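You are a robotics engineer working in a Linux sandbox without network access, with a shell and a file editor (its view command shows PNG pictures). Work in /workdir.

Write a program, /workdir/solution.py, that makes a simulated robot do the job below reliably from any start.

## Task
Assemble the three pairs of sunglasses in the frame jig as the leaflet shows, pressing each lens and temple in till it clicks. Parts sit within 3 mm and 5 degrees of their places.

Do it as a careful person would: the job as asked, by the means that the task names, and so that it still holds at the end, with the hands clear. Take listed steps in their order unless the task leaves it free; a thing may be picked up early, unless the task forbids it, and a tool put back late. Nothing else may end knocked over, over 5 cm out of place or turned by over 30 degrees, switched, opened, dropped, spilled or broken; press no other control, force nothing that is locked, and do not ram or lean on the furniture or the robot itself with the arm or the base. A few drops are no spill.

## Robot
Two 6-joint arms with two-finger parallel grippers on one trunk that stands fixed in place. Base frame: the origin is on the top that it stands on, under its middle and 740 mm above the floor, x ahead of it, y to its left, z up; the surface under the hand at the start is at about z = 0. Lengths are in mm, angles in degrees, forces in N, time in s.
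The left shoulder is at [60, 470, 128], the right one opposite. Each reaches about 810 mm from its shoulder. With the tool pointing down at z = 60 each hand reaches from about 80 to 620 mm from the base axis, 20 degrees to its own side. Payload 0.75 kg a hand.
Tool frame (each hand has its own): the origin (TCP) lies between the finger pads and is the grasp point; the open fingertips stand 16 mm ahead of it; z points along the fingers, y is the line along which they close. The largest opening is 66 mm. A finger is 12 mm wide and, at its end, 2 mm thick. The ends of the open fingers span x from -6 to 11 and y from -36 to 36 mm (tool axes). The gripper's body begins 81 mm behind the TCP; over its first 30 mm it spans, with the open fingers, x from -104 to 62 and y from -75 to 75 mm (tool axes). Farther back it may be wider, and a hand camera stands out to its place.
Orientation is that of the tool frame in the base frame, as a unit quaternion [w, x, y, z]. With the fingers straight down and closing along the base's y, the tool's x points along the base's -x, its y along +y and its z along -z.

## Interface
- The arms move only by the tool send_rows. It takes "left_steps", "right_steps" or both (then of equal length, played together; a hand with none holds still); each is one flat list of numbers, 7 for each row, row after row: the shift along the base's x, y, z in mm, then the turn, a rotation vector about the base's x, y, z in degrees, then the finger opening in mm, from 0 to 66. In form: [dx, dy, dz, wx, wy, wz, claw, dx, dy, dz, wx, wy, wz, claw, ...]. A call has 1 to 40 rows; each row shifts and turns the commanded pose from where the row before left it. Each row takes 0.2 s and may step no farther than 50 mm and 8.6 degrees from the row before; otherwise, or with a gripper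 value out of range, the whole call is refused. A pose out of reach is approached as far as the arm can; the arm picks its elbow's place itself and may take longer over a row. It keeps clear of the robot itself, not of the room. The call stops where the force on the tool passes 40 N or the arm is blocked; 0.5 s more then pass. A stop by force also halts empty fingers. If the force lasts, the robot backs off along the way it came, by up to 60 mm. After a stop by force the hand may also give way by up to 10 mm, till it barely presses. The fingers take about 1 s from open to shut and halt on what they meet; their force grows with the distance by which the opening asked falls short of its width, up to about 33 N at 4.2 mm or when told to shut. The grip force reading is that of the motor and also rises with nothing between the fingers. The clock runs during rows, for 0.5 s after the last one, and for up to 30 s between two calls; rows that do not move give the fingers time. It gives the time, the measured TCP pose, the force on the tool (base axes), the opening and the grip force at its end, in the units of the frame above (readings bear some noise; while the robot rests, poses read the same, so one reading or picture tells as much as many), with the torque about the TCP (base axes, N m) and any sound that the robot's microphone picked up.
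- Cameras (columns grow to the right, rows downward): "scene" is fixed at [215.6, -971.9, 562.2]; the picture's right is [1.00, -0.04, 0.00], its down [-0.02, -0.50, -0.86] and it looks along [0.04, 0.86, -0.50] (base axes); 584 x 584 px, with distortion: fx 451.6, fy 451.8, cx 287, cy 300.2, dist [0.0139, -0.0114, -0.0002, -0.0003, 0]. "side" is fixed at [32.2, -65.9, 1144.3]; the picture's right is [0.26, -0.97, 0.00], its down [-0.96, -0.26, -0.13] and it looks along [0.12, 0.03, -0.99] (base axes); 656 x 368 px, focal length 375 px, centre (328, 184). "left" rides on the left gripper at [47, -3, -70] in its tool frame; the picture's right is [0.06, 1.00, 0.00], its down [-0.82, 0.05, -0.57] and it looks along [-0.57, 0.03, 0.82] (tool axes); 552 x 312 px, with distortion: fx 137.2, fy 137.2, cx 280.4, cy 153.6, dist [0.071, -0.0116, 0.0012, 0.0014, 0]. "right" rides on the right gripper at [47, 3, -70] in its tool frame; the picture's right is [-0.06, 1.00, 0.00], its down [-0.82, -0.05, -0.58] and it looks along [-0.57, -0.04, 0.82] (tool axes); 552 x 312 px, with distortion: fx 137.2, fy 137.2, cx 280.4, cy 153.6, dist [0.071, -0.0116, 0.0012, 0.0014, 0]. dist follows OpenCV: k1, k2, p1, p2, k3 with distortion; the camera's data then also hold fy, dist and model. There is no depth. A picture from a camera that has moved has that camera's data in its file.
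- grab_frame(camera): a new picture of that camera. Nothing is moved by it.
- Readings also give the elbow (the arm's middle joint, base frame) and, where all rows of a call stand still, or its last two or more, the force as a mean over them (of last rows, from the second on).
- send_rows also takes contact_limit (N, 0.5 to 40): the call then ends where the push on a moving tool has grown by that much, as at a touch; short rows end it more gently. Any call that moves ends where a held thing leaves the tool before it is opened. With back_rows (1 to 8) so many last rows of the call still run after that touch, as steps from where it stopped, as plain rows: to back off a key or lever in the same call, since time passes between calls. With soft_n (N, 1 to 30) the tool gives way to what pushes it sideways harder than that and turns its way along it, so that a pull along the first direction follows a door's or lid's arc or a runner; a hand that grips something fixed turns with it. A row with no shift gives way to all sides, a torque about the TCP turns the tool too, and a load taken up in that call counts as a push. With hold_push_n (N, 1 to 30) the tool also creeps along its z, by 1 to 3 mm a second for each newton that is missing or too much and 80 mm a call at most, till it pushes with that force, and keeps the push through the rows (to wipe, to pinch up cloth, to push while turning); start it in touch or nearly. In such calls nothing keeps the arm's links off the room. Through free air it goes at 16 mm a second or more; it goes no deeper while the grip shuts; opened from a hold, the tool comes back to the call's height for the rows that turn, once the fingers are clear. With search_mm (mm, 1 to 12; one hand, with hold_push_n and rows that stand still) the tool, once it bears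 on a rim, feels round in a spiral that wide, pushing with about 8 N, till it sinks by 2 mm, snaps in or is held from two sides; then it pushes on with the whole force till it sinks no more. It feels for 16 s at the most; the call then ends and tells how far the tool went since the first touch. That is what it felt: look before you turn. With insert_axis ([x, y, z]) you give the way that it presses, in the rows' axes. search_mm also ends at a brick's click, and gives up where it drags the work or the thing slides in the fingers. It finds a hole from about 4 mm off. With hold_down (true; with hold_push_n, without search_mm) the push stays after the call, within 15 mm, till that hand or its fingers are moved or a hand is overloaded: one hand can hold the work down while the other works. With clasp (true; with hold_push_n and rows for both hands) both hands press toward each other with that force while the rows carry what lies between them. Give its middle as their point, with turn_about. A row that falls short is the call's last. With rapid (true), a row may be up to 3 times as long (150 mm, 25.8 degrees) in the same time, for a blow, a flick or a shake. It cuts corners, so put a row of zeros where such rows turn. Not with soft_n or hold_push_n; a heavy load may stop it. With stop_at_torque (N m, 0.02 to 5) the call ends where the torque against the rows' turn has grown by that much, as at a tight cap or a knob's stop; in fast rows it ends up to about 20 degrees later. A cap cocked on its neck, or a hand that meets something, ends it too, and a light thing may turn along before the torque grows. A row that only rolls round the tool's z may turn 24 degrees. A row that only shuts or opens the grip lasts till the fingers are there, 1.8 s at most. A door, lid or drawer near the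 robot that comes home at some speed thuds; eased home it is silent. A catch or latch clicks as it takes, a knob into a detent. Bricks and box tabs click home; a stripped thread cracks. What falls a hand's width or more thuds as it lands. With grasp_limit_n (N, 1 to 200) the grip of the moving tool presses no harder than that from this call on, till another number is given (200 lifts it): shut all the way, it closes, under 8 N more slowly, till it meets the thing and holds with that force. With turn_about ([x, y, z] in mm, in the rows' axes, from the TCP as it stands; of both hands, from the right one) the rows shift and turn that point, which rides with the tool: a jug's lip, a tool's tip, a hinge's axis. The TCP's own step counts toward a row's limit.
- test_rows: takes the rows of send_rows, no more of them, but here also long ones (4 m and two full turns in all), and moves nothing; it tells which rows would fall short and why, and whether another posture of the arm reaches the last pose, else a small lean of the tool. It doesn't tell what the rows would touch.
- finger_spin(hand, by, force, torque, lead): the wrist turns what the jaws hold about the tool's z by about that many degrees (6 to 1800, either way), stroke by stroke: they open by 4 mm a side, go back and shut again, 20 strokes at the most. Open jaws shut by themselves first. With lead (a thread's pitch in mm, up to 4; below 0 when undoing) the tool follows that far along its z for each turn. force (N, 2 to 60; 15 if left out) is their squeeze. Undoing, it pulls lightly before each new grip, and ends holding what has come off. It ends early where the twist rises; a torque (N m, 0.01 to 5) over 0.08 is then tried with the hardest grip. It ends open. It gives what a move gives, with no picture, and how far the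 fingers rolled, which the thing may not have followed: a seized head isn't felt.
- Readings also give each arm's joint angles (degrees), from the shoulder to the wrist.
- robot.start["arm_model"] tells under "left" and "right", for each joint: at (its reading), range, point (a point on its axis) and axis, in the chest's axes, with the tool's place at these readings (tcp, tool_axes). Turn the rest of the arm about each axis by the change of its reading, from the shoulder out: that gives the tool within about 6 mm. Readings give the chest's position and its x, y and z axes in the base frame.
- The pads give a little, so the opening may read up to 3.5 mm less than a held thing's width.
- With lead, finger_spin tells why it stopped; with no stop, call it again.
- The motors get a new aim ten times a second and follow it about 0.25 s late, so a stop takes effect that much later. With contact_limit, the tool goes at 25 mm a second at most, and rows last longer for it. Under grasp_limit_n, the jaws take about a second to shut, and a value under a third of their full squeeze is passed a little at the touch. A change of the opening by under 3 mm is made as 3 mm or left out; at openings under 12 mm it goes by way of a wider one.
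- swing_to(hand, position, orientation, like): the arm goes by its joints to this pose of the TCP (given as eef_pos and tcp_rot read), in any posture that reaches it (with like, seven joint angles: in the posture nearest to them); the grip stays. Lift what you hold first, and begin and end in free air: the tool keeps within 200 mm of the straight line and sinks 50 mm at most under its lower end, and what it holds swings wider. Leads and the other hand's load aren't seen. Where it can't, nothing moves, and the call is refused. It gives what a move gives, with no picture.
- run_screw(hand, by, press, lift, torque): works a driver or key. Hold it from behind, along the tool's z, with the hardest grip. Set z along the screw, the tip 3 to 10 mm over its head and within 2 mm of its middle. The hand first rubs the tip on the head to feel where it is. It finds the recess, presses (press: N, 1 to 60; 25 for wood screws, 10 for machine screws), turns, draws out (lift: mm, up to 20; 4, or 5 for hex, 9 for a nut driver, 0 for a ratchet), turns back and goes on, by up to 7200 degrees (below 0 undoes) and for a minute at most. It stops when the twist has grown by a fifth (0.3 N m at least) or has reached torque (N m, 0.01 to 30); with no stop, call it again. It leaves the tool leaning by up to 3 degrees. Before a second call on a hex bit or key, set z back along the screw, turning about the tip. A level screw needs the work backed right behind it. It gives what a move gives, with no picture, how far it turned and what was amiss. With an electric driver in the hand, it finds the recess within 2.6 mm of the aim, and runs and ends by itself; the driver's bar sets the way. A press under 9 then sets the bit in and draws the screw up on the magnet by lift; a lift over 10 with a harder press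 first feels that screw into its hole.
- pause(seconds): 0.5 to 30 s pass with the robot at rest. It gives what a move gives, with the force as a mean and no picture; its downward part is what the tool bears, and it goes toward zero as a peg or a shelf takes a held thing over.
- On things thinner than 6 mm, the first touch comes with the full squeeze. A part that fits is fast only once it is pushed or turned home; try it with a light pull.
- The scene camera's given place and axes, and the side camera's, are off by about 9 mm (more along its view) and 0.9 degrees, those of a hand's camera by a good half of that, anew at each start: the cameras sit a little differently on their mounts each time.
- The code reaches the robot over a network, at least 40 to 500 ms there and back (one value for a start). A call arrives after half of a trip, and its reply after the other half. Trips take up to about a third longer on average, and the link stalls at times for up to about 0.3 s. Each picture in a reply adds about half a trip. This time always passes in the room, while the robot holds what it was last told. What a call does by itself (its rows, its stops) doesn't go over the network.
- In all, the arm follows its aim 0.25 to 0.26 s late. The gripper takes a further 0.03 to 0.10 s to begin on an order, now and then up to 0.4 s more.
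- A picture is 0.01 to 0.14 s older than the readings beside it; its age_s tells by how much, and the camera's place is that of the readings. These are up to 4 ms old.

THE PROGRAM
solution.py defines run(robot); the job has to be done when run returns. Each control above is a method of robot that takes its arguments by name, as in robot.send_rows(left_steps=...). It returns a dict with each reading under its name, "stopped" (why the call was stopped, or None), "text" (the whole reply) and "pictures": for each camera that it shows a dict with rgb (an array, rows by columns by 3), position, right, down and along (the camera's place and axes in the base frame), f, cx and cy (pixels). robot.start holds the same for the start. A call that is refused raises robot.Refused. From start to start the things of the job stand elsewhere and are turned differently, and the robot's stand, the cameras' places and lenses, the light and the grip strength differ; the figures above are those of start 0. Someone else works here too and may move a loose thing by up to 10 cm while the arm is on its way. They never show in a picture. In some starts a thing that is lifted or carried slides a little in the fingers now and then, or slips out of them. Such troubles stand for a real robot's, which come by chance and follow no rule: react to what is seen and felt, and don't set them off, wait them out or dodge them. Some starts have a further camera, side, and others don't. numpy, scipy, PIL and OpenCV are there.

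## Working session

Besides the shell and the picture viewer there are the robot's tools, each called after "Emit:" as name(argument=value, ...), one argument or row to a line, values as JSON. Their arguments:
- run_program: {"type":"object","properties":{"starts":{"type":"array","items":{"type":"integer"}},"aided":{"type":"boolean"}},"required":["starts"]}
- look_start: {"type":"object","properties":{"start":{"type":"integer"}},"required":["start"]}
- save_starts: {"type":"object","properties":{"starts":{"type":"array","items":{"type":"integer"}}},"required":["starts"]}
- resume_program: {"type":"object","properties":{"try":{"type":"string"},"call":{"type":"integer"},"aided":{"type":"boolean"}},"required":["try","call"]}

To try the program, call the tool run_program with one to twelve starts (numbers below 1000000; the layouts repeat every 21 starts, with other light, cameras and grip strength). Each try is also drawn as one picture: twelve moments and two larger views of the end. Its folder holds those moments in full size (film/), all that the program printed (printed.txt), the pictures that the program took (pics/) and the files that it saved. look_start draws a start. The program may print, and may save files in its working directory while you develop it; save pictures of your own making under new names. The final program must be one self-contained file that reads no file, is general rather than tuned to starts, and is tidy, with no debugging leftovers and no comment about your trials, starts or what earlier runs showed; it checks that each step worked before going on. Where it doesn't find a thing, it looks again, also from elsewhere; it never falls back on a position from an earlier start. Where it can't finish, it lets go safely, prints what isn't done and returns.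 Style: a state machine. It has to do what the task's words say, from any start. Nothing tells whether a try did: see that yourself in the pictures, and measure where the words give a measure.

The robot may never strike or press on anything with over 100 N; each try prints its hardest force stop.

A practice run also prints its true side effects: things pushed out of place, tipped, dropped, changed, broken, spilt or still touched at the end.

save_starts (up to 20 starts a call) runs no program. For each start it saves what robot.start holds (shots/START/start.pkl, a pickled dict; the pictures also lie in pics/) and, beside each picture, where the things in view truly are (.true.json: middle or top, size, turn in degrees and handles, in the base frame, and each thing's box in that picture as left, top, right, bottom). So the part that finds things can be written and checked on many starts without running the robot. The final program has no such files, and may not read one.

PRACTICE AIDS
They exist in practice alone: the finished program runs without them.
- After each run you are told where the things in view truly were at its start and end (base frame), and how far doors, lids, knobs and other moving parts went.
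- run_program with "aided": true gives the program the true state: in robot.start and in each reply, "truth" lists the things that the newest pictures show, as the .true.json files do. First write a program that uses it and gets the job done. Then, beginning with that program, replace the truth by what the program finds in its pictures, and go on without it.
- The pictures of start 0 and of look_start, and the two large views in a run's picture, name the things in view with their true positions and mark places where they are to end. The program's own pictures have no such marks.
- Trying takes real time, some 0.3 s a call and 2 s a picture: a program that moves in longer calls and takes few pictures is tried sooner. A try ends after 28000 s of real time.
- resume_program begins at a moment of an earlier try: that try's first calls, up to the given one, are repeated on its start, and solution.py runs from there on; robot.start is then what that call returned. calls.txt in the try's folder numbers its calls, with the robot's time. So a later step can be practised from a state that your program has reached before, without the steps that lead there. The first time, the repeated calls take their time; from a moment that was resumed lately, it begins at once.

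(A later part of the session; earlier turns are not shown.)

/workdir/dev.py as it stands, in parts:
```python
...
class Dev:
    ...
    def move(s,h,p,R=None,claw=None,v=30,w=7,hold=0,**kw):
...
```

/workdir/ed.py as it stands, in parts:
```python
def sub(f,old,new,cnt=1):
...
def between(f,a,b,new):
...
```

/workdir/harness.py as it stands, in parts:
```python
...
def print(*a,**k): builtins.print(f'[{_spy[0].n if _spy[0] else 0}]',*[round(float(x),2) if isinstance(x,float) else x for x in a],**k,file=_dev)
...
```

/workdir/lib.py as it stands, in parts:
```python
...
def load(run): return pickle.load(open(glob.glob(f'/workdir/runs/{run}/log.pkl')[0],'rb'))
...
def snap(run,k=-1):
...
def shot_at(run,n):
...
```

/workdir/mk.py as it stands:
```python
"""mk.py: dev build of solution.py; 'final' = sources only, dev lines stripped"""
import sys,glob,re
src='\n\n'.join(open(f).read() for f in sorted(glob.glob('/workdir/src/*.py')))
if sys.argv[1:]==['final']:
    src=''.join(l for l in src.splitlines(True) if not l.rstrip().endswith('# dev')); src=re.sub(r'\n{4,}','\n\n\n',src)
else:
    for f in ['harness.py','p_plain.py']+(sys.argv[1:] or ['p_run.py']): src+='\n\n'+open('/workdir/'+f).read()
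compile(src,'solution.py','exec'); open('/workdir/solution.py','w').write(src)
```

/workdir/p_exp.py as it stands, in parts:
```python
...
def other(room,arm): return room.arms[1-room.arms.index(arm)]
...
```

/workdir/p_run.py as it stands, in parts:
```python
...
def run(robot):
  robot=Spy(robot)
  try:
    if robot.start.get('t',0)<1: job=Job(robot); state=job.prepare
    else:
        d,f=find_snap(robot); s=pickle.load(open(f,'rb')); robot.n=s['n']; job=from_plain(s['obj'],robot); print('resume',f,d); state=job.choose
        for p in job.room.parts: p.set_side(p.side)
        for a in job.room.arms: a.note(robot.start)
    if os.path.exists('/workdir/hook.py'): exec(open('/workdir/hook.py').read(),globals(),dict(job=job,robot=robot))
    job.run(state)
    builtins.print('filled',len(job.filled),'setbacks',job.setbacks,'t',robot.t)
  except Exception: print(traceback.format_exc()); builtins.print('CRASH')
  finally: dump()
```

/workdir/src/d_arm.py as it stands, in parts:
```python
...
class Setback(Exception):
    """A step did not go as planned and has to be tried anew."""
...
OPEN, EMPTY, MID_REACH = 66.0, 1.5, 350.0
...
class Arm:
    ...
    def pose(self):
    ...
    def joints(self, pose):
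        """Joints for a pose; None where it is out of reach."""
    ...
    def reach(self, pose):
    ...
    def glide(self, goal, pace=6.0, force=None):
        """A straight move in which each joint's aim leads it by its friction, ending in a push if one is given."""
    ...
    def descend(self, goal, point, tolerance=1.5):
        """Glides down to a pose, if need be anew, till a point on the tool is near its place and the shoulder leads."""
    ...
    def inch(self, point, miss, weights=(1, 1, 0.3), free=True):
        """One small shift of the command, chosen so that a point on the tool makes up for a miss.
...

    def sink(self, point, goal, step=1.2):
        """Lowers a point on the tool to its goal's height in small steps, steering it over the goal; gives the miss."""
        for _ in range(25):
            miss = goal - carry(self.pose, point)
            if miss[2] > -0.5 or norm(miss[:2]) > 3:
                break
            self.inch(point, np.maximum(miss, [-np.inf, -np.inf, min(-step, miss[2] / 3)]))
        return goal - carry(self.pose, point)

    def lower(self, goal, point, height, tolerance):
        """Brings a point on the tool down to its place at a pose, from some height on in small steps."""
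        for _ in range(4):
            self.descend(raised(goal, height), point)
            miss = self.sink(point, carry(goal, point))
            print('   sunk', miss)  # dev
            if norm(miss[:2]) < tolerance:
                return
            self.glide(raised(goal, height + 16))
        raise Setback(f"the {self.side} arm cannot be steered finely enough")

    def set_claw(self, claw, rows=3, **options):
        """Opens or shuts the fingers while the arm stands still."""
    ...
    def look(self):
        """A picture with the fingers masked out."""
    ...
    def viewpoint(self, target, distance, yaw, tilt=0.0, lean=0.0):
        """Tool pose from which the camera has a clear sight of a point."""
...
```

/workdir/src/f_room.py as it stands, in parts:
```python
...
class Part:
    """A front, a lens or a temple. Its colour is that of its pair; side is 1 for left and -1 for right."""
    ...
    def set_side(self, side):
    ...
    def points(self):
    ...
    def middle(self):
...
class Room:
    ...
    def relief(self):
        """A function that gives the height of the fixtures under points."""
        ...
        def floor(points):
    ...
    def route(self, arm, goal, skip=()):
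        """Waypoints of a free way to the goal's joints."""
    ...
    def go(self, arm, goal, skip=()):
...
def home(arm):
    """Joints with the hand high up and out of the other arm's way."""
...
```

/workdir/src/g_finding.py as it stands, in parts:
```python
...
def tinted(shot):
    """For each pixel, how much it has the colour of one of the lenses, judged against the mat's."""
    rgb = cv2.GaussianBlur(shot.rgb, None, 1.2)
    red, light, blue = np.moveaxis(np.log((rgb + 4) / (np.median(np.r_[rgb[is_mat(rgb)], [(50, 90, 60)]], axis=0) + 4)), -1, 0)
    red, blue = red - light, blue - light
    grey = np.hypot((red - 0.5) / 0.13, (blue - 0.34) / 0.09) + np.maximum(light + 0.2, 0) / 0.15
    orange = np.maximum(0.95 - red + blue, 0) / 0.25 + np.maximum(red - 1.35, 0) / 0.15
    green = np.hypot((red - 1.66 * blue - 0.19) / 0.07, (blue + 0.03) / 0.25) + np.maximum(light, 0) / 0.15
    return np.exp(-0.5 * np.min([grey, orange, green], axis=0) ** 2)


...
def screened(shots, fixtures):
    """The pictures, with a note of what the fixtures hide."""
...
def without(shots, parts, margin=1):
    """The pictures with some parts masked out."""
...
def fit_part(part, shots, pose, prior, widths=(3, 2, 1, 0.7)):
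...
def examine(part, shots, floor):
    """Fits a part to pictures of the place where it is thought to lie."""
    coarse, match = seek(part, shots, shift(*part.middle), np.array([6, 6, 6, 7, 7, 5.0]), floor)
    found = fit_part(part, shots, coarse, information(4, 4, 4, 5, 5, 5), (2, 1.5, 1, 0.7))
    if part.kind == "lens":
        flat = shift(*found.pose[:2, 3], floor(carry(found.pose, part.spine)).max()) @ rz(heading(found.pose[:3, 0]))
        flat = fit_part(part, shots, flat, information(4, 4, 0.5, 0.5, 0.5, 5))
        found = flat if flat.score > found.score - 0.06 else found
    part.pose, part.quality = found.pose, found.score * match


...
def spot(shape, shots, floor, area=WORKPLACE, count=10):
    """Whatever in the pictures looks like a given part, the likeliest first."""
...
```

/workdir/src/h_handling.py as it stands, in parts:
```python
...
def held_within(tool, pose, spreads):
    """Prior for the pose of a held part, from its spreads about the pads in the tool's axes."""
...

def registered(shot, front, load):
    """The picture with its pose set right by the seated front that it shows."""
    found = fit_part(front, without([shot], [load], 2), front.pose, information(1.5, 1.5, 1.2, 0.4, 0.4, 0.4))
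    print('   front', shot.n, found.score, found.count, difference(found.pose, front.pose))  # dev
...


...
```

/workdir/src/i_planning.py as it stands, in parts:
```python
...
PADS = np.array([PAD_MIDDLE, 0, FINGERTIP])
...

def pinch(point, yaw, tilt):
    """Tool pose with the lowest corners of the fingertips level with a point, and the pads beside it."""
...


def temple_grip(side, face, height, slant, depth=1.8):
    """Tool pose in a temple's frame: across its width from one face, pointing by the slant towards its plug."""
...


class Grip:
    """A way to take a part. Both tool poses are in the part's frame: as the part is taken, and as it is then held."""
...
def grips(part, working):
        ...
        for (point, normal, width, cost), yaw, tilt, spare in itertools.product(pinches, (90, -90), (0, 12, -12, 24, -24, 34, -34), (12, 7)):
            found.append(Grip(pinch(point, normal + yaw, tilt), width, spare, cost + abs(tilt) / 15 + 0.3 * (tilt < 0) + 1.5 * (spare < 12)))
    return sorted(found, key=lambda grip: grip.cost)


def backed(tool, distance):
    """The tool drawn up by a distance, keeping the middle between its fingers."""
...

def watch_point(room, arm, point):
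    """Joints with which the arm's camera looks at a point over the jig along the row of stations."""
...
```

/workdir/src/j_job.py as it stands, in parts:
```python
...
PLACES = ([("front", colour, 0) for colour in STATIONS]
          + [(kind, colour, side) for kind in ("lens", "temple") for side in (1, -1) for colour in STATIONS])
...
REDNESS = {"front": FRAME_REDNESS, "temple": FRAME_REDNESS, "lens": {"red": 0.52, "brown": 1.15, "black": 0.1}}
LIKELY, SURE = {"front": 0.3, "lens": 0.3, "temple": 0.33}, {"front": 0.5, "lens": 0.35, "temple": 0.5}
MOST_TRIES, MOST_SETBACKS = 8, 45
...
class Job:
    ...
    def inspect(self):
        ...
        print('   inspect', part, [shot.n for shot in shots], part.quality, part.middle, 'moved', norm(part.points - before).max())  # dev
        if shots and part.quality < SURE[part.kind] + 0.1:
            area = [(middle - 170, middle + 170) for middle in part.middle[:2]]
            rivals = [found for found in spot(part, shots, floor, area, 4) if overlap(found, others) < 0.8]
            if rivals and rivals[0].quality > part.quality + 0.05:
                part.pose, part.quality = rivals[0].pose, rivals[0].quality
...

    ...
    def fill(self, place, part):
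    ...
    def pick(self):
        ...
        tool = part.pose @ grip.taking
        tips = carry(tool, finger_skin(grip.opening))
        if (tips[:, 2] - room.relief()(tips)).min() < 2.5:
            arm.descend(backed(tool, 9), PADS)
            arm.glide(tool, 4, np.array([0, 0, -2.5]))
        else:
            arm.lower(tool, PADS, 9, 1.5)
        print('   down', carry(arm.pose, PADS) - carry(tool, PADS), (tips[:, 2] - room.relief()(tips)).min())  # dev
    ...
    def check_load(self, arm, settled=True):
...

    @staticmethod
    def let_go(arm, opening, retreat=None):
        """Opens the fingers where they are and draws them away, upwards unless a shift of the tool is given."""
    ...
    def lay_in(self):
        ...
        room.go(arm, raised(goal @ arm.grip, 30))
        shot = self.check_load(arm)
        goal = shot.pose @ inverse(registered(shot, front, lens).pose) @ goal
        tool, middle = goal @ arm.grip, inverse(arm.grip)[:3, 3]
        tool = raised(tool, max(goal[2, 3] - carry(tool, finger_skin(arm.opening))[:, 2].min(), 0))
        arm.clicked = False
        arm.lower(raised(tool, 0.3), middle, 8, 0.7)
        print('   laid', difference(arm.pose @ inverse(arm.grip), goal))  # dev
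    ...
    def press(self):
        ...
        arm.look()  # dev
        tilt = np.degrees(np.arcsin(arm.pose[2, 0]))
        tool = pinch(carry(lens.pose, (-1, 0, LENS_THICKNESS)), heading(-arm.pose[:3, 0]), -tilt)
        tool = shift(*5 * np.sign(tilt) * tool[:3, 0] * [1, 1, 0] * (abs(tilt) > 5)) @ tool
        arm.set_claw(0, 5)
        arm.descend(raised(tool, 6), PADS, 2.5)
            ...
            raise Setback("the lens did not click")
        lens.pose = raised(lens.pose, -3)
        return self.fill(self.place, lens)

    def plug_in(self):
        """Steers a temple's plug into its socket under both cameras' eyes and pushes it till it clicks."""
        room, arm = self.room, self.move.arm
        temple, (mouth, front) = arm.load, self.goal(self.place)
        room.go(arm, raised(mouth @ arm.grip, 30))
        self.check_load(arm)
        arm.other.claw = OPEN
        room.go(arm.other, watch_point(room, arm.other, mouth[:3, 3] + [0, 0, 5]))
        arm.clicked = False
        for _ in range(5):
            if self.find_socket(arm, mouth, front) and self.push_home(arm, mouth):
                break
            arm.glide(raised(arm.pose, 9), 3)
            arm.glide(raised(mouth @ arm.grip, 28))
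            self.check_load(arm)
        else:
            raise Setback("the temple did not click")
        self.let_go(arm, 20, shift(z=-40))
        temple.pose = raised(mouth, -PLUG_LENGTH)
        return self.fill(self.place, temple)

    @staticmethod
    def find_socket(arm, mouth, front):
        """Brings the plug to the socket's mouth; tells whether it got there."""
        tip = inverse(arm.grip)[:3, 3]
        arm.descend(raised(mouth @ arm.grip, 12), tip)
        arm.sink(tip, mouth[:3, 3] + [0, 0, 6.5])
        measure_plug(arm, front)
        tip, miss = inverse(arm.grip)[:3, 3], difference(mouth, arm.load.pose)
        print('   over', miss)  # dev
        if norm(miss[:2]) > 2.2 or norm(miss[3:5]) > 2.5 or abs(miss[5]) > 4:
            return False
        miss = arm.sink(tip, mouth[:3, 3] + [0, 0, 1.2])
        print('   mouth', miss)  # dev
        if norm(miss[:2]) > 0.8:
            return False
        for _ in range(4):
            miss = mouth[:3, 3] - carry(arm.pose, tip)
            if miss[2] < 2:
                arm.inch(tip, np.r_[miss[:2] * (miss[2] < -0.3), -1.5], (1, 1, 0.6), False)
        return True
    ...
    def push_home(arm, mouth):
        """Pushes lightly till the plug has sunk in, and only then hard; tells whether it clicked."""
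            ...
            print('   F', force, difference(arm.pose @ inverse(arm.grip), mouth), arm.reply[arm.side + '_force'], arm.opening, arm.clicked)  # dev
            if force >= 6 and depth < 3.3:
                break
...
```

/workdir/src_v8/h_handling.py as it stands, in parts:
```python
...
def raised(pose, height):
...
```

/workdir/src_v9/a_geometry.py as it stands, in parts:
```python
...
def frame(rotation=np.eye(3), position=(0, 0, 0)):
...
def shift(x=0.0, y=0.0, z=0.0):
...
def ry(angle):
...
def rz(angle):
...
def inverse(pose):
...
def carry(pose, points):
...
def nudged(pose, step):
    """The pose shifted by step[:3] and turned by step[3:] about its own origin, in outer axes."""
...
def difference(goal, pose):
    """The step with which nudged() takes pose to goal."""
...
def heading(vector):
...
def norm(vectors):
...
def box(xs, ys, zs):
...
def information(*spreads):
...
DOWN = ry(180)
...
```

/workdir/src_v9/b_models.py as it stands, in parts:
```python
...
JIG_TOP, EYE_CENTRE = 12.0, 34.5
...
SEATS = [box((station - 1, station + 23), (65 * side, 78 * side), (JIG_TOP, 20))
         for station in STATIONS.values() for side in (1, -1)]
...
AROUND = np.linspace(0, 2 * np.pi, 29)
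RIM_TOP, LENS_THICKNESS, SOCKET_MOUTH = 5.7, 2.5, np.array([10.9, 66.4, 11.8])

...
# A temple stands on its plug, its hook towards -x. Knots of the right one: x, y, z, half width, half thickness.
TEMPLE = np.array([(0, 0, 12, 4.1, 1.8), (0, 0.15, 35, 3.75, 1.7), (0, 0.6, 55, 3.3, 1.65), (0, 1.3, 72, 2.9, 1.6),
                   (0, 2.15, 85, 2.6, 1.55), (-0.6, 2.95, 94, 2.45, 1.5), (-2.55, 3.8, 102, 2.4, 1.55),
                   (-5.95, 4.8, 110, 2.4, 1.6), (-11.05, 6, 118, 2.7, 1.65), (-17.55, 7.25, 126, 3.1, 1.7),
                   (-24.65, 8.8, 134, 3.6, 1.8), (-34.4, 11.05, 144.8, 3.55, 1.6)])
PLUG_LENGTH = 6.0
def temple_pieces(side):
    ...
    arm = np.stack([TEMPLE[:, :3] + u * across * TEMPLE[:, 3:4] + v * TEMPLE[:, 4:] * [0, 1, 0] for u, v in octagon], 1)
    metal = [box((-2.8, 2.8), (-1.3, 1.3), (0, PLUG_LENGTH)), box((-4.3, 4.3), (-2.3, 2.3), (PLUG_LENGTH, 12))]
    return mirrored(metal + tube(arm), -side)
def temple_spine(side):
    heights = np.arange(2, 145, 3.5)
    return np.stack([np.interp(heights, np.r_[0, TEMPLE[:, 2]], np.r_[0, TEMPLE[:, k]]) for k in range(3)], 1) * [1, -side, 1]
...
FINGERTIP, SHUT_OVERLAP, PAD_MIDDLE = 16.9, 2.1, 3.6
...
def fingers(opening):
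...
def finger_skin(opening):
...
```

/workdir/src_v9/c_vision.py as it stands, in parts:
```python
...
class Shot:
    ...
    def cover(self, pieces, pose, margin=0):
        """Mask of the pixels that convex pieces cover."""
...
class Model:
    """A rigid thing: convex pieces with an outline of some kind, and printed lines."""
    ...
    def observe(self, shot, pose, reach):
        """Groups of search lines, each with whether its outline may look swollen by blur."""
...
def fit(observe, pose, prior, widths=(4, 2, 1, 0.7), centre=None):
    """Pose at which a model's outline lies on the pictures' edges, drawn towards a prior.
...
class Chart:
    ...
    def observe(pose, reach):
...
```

View /workdir/v/a.png

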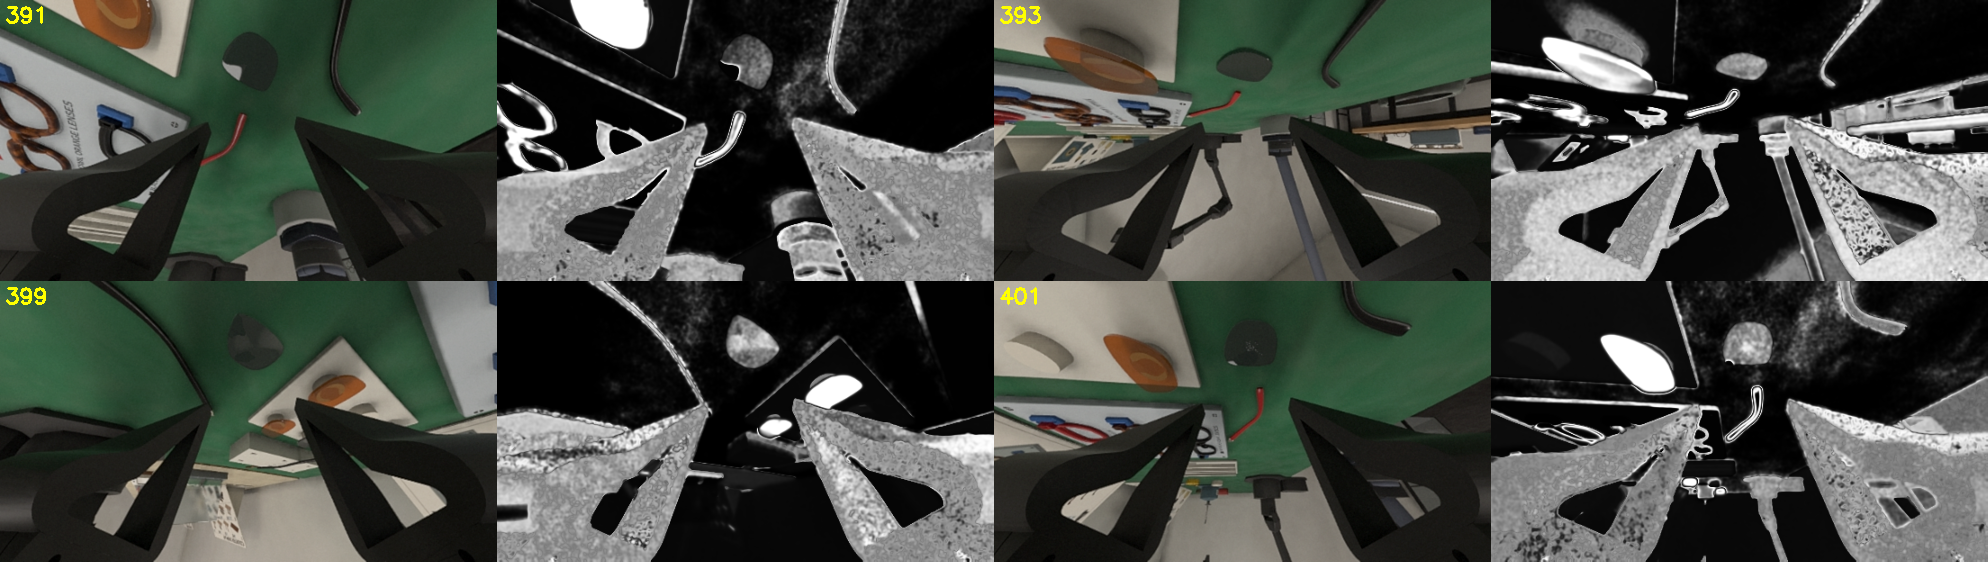

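```bash
cd /workdir && cat > /tmp/e5.py <<'E'
import sys; sys.path.insert(0,'/workdir')
from ed import *
f='b_models.py'
between(f,'TEMPLE = np.array','PLUG_LENGTH','''TEMPLE = np.array([(0, 0, 11.2, 4.1, 1.8), (0, 0.15, 34.2, 3.75, 1.7), (0, 0.6, 54.2, 3.3, 1.65), (0, 1.3, 71.2, 2.9, 1.6),
                   (0, 2.15, 84.2, 2.6, 1.55), (-0.6, 2.95, 93.2, 2.45, 1.5), (-2.55, 3.8, 101.2, 2.4, 1.55),
                   (-5.95, 4.8, 109.2, 2.4, 1.6), (-11.05, 6, 117.2, 2.7, 1.65), (-17.55, 7.25, 125.2, 3.1, 1.7),
                   (-24.65, 8.8, 133.2, 3.6, 1.8), (-34.4, 11.05, 144, 3.55, 1.6)])
''')
sub(f,'(PLUG_LENGTH, 12))]','(PLUG_LENGTH, TEMPLE[0, 2]))]')
sub(f,'np.arange(2, 145, 3.5)','np.arange(1.5, 144, 3.5)')
sub(f,'RIM_TOP, LENS_THICKNESS, SOCKET_MOUTH = 5.7, 2.5,','RIM_TOP, LENS_SEAT, LENS_THICKNESS, SOCKET_MOUTH = 5.7, 2.0, 2.5,')
f='g_finding.py'
sub(f,'(red - 0.5) / 0.13, (blue - 0.34) / 0.09)','(red - 0.46) / 0.15, (blue - 0.31) / 0.1)')
sub(f,'''    part.pose, part.quality = found.pose, found.score * match
''','''    part.pose = found.pose
    part.quality = found.score * match - 0.015 * max((part.points[:, 2] - floor(part.points)).min() - 10, 0)
''')
f='d_arm.py'
between(f,'    def sink(','    def lower(','''    def sink(self, point, goal, step=1.2):
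        """Lowers a point on the tool in small steps, steering it over a goal, till it is there or bears on something."""
        miss, stalls = goal - carry(self.pose, point), 0
        for _ in range(16):
            if miss[2] > -0.5 or norm(miss[:2]) > 3 or stalls == 2:
                break
            self.inch(point, np.maximum(miss, [-np.inf, -np.inf, min(-step, miss[2] / 3)]), free=miss[2] < -2.5)
            before, miss = miss, goal - carry(self.pose, point)
            stalls += -2.5 < miss[2] < before[2] + 0.3
        return miss

''')
f='i_planning.py'
between(f,'def pinch(','def temple_grip','''def pinch(point, yaw, tilt, shallow=False):
    """Tool pose with the fingertips' lowest corners level with a point, and beside it the pads or, if shallow, those corners."""
    corner = shift(np.clip(tilt / 7, -4.2, 4.2) * shallow, 0, 5 * abs(np.sin(np.radians(tilt))))
    return shift(*point) @ rz(yaw) @ corner @ DOWN @ ry(-tilt) @ shift(*-PADS)


''')
sub(f,'Grip(pinch(point, normal + yaw, tilt), width, spare, cost + abs(tilt) / 15 + 0.3 * (tilt < 0) + 1.5 * (spare < 12)))',
 'Grip(pinch(point, normal + yaw, tilt, part.kind == "lens"), width, spare,\n                              cost + abs(tilt) / 15 + 0.3 * (tilt < 0) + 1.5 * (spare < 12)))')
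between(f,'def watch_point',None,'''def watch_point(room, arm, mouth):
    """Joints with which the arm's camera sees a socket across the other camera's line of sight; None if there are none."""
    holder, point = arm.other, mouth[:3, 3] + [0, 0, 5]
    lowest = cKDTree(holder.body(holder.reach(raised(mouth @ holder.grip, -PLUG_LENGTH))))
    gauge, sight = room.gauge(arm), room.gauge(holder, [arm])
    options = itertools.product(range(115, 260, 15), (55, 45, 65, 35), range(-60, 31, 10), (0, 20, -20))
    for distance, tilt, yaw, lean in sorted(options, key=lambda o: o[0] / np.cos(np.radians(o[2])) ** 2 + abs(o[1] - 55) + abs(o[3])):
        tool = nudged(shift(*point), [0, 0, 0, *lean * arm.viewpoint(point, distance, yaw, tilt)[:3, 2]]) @ shift(*-point)
        tool = tool @ arm.viewpoint(point, distance, yaw, tilt)
        q = arm.joints(tool)
        if q is not None and sight(np.linspace(point, (tool @ arm.camera)[:3, 3], 24)[5:]).min() > 7:
            body = arm.body(q)
            if gauge(body).min() > 14 and lowest.query(body)[0].min() > 20:
                return q
''')
f='h_handling.py'
between(f,'def registered',None,'''def register(room, shot, front):
    """The small step from the jig's frame to that of the arm that took a picture of a seated front."""
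    shot, = without([shot], [part for part in room.parts if part.kind == "temple" or not part.done], 2)
    shot.free &= 1 - shot.cover(SEATS, np.eye(4), 1)
    found = fit_part(front, [shot], front.pose, information(1.5, 1.5, 1.2, 0.3, 0.3, 0.3))
    print('   front', shot.n, found.score, found.count, difference(found.pose, front.pose))  # dev
    if found.score < 0.5:
        raise Setback("the front is not seen in its seat")
    return found.pose @ inverse(front.pose)


def measure_plug(room, arm, front, watched):
    """Measures how the arm holds a temple, with both cameras if it is watched; gives the step to the arm's frame."""
    temple, shots = arm.load, [arm.look()]
    temple.pose = arm.pose @ inverse(arm.grip)
    step = register(room, shots[0], front)
    if watched:
        shot = arm.other.look()
        shot.free &= 1 - shot.cover(fingers(arm.opening), arm.pose, 3)
        shot.pose = step @ inverse(register(room, shot, front)) @ shot.pose
        shots.append(shot)
    stem = Model(temple.model.pieces[2:])
    found = fit(lambda at, reach: [group for shot in shots for group in stem.observe(shot, at, reach)],
                temple.pose, held_within(arm.pose, temple.pose, [1.5, 0.6, 1.5, 1, 2.5, 1]), (4, 2.5, 1.5, 1, 0.7))
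    print('   plug', found.score, found.count, difference(found.pose, temple.pose), inverse(found.pose)[:3, :3] @ (shots[-1].pose[:3, 3] - found.pose[:3, 3]))  # dev
    arm.grip, temple.pose = inverse(found.pose) @ arm.pose, found.pose
    return step
''')
f='j_job.py'
sub(f,'''        shot = self.check_load(arm)
        goal = shot.pose @ inverse(registered(shot, front, lens).pose) @ goal
''','''        goal = register(room, self.check_load(arm), front) @ goal
''')
sub(f,'arm.lower(raised(tool, 0.3), middle, 8, 0.7)','arm.lower(raised(tool, 1), middle, 8, 0.8)')
between(f,'        tilt = np.degrees(np.arcsin(arm.pose[2, 0]))','        arm.set_claw(0, 5)','''        tilt = -np.degrees(np.arcsin(arm.pose[2, 0]))
        tool = pinch(carry(lens.pose, (-1, 0, LENS_THICKNESS)), heading(-arm.pose[:3, 0]), tilt, True)
''')
sub(f,'''        lens.pose = raised(lens.pose, -3)
''','''        goal, front = self.goal(self.place)
        lens.pose = raised(goal, LENS_SEAT - RIM_TOP)
        front.model = Model(front.model.pieces + [carry(inverse(front.pose) @ lens.pose, lens.model.pieces[0])])
''')
sub(f,'arm.descend(backed(tool, 9), PADS)','arm.descend(backed(tool, 9), PADS, play)')
sub(f,'arm.lower(tool, PADS, 9, 1.5)','arm.lower(tool, PADS, 9, play)')
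sub(f,'''        tips = carry(tool, finger_skin(grip.opening))
''','''        tips, play = carry(tool, finger_skin(grip.opening)), (grip.opening - grip.width) / 6.5
''')
between(f,'    def plug_in(self):','    @staticmethod\n    def push_home','''    def plug_in(self):
        """Steers a temple's plug into its socket under both cameras' eyes and pushes it till it clicks."""
        room, arm = self.room, self.move.arm
        temple, (socket, front) = arm.load, self.goal(self.place)
        room.go(arm, raised(socket @ arm.grip, 30))
        mouth = register(room, self.check_load(arm), front) @ socket
        arm.other.claw, arm.clicked = OPEN, False
        watch = watch_point(room, arm.other, mouth)
        if watch is not None:
            room.go(arm.other, watch)
        for _ in range(8):
            tip = inverse(arm.grip)[:3, 3]
            arm.descend(raised(mouth @ arm.grip, 12), tip)
            arm.sink(tip, mouth[:3, 3] + [0, 0, 7])
            mouth = measure_plug(room, arm, front, watch is not None) @ socket
            if self.find_socket(arm, mouth) and self.push_home(arm, mouth):
                self.let_go(arm, 20, shift(z=-40))
                temple.pose = raised(socket, -PLUG_LENGTH)
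                return self.fill(self.place, temple)
            arm.glide(raised(arm.pose, 9), 3)
            arm.glide(raised(mouth @ arm.grip, 28))
            self.check_load(arm)
        raise Setback("the temple did not click")

    @staticmethod
    def find_socket(arm, mouth):
        """Brings the plug to the socket's mouth, a little short of it as a push slides it on; tells whether it got there."""
        tip, miss, aim = inverse(arm.grip)[:3, 3], difference(mouth, arm.load.pose), mouth[:3, 3] + [-0.1, -0.3, 0]
        print('   over', miss)  # dev
        if norm(miss[:2]) > 2.5 or norm(miss[3:5]) > 2.5 or abs(miss[5]) > 4:
            return False
        miss = arm.sink(tip, aim + [0, 0, 1.2])
        print('   mouth', miss)  # dev
        if norm(miss[:2]) > 0.8:
            return False
        for _ in range(3):
            miss = aim - carry(arm.pose, tip)
            if miss[2] < 2:
                arm.inch(tip, np.r_[miss[:2] * (miss[2] < -0.3), -1.5], (1, 1, 0.6), False)
                print('   in', carry(arm.pose, tip) - mouth[:3, 3])  # dev
        return True

''')
sub(f,'force >= 6 and depth < 3.3','force >= 6 and depth < 2.7')
sub(f,'"lens": 0.35, "temple": 0.5}','"lens": 0.4, "temple": 0.5}')
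sub(f,'part.quality < SURE[part.kind] + 0.1:','part.quality < SURE[part.kind]:')
sub(f,'if rivals and rivals[0].quality > part.quality + 0.05:','if rivals and rivals[0].quality > max(part.quality + 0.05, LIKELY[part.kind]):')
s=open('/workdir/p_run.py').read()
s=s.replace("        for a in job.room.arms: a.note","""        for (kind,c,side),p in job.filled.items():
            if kind=='lens': F=job.filled['front',c,0]; F.model=Model(F.model.pieces+[p.model.pieces[0]+[0,side*EYE_CENTRE,LENS_SEAT]])
        for a in job.room.arms: a.note""")
open('/workdir/p_run.py','w').write(s)
E
python /tmp/e5.py; cat > t57.py <<'E'
from lib import *
for tilt in (34,-34,12):
    T=pinch((0,0,0),90,tilt,True); P=carry(T,box((-1.44,8.58),[0],[FINGERTIP])); print(tilt,P.tolist(),-np.degrees(np.arcsin(T[2,0])),heading(-T[:3,0]))
run='036_start15'; job=snap(run,0); room=job.room; floor=room.relief()
for ns,c in (((391,393),(-157,-176)),((399,401),(-157,-176)),((483,485),(-160,-174)),((501,503),(-176,-181))):
    S=without(screened([shot_at(run,n) for n in ns],room.fixtures),[p for p in snap(run,-1).room.parts if p.kind!='lens' or p.pose[2,3]>15 and p.pose[2,3]<30]); p=Part('lens',shift(*c,0),1); examine(p,S,floor)
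    print(round(p.quality,2),p.pose[:3,3],[(round(r.quality,2),r.middle.round().tolist()) for r in spot(p,S,floor,[(m-170,m+170) for m in c],4)][:3])
job=snap('036_start7',-1); room=job.room; L,R=room.arms; print(list(job.filled)[9:])
T={k:p for k,p in job.filled.items() if k[0]=='temple'}
for k,p in T.items(): p.set_side(p.side)
base=[p for p in room.parts if p.kind!='temple']; done=[]
for place in [p for p in PLACES if p[0]=='temple']:
    mouth,front=job.goal(place); R.load=Part('temple',None,place[2]); R.grip=temple_grip(place[2],-1,35,30); R.opening=6.5; R.q=R.reach(raised(mouth@R.grip,30)); room.parts=base+done; L.claw=66; L.q=home(L); t0=time.time()
    q=watch_point(room,L,mouth); print(place,None if q is None else ((L.place(q)@L.camera)[:3,3]-mouth[:3,3],q,len(room.route(L,q))),round(time.time()-t0,1)); done.append(Part('temple',raised(mouth,-6),place[2]))
E
python t57.py
```

```text
34 [[5.130259366407549e-16, 8.378349365677408, 5.6142967508463], [4.3715536299408196e-18, 0.07139288867589277, 0.011183858069415464]] 34.000000000000014 90.0
-34 [[-1.3257190011336183e-18, -0.021650634322588402, -0.022367716138829152], [-5.099801020119478e-16, -8.328607111324107, 5.580745176638054]] -34.0 90.0
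12 [[4.0683682838094597e-16, 6.644149621984095, 2.0874333758103027], [-1.9330372111354558e-16, -3.1568893373686375, 0.00415823381635505]] 12.000000000000007 90.0
0.25 [-152.98 -181.22    4.97] [(0.57, [-157.0, -176.0, 2.0]), (0.48, [-111.0, -76.0, -1.0]), (0.2, [-320.0, -13.0, 14.0])]
0.18 [-155.67 -181.25    0.18] [(0.64, [-157.0, -176.0, 2.0]), (np.float64(0.3), [-273.0, -364.0, 15.0]), (np.float64(0.17), [-292.0, -347.0, 23.0])]
0.23 [-163.36 -171.37    6.21] [(0.57, [-160.0, -174.0, 2.0]), (np.float64(0.24), [-305.0, -350.0, 16.0]), (np.float64(0.23), [-256.0, -341.0, 19.0])]
0.18 [-178.64 -176.75    8.79] [(0.5, [-176.0, -181.0, 1.0]), (np.float64(0.29), [-304.0, -355.0, 15.0]), (np.float64(0.27), [-253.0, -348.0, 18.0])]
[('temple', 'red', 1), ('temple', 'brown', 1), ('temple', 'black', 1), ('temple', 'red', -1)]
('temple', 'red', 1) (array([-135.45,   23.88,   53.14]), array([ -65.93,   20.5 ,  114.83,   94.05,   48.04, -128.29]), 2) 0.3
('temple', 'brown', 1) (array([-135.45,   23.88,   53.14]), array([ -78.17,   17.16,  120.65,   86.81,   56.44, -131.15]), 2) 0.3
('temple', 'black', 1) (array([-135.45,   23.88,   53.14]), array([ -91.6 ,   16.4 ,  121.87,   77.56,   65.23, -132.88]), 3) 0.4
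('temple', 'red', -1) (array([-135.45,   23.88,   53.14]), array([ -72.11,   39.08,   80.57,   78.15,   53.83, -108.78]), 2) 0.6
('temple', 'brown', -1) (array([-135.45,   23.88,   53.14]), array([ -81.36,   35.95,   86.47,   75.99,   60.98, -113.88]), 2) 0.6
('temple', 'black', -1) (array([-104.28,   65.34,   48.87]), array([ -86.38,   27.19,  104.19,   90.33,   48.15, -103.07]), 2) 0.9
```

```bash
cd /workdir && python mk.py && wc -l src/*.py && cat hook.py && ls runs | tail -5
```

```text
   139 src/a_geometry.py
   150 src/b_models.py
   294 src/c_vision.py
   300 src/d_arm.py
    91 src/e_calibration.py
   166 src/f_room.py
   206 src/g_finding.py
    93 src/h_handling.py
   202 src/i_planning.py
   430 src/j_job.py
  2071 total
globals()['MOST_SETBACKS']=5
034_start20
035_start0
035_start15
036_start15
036_start7
```

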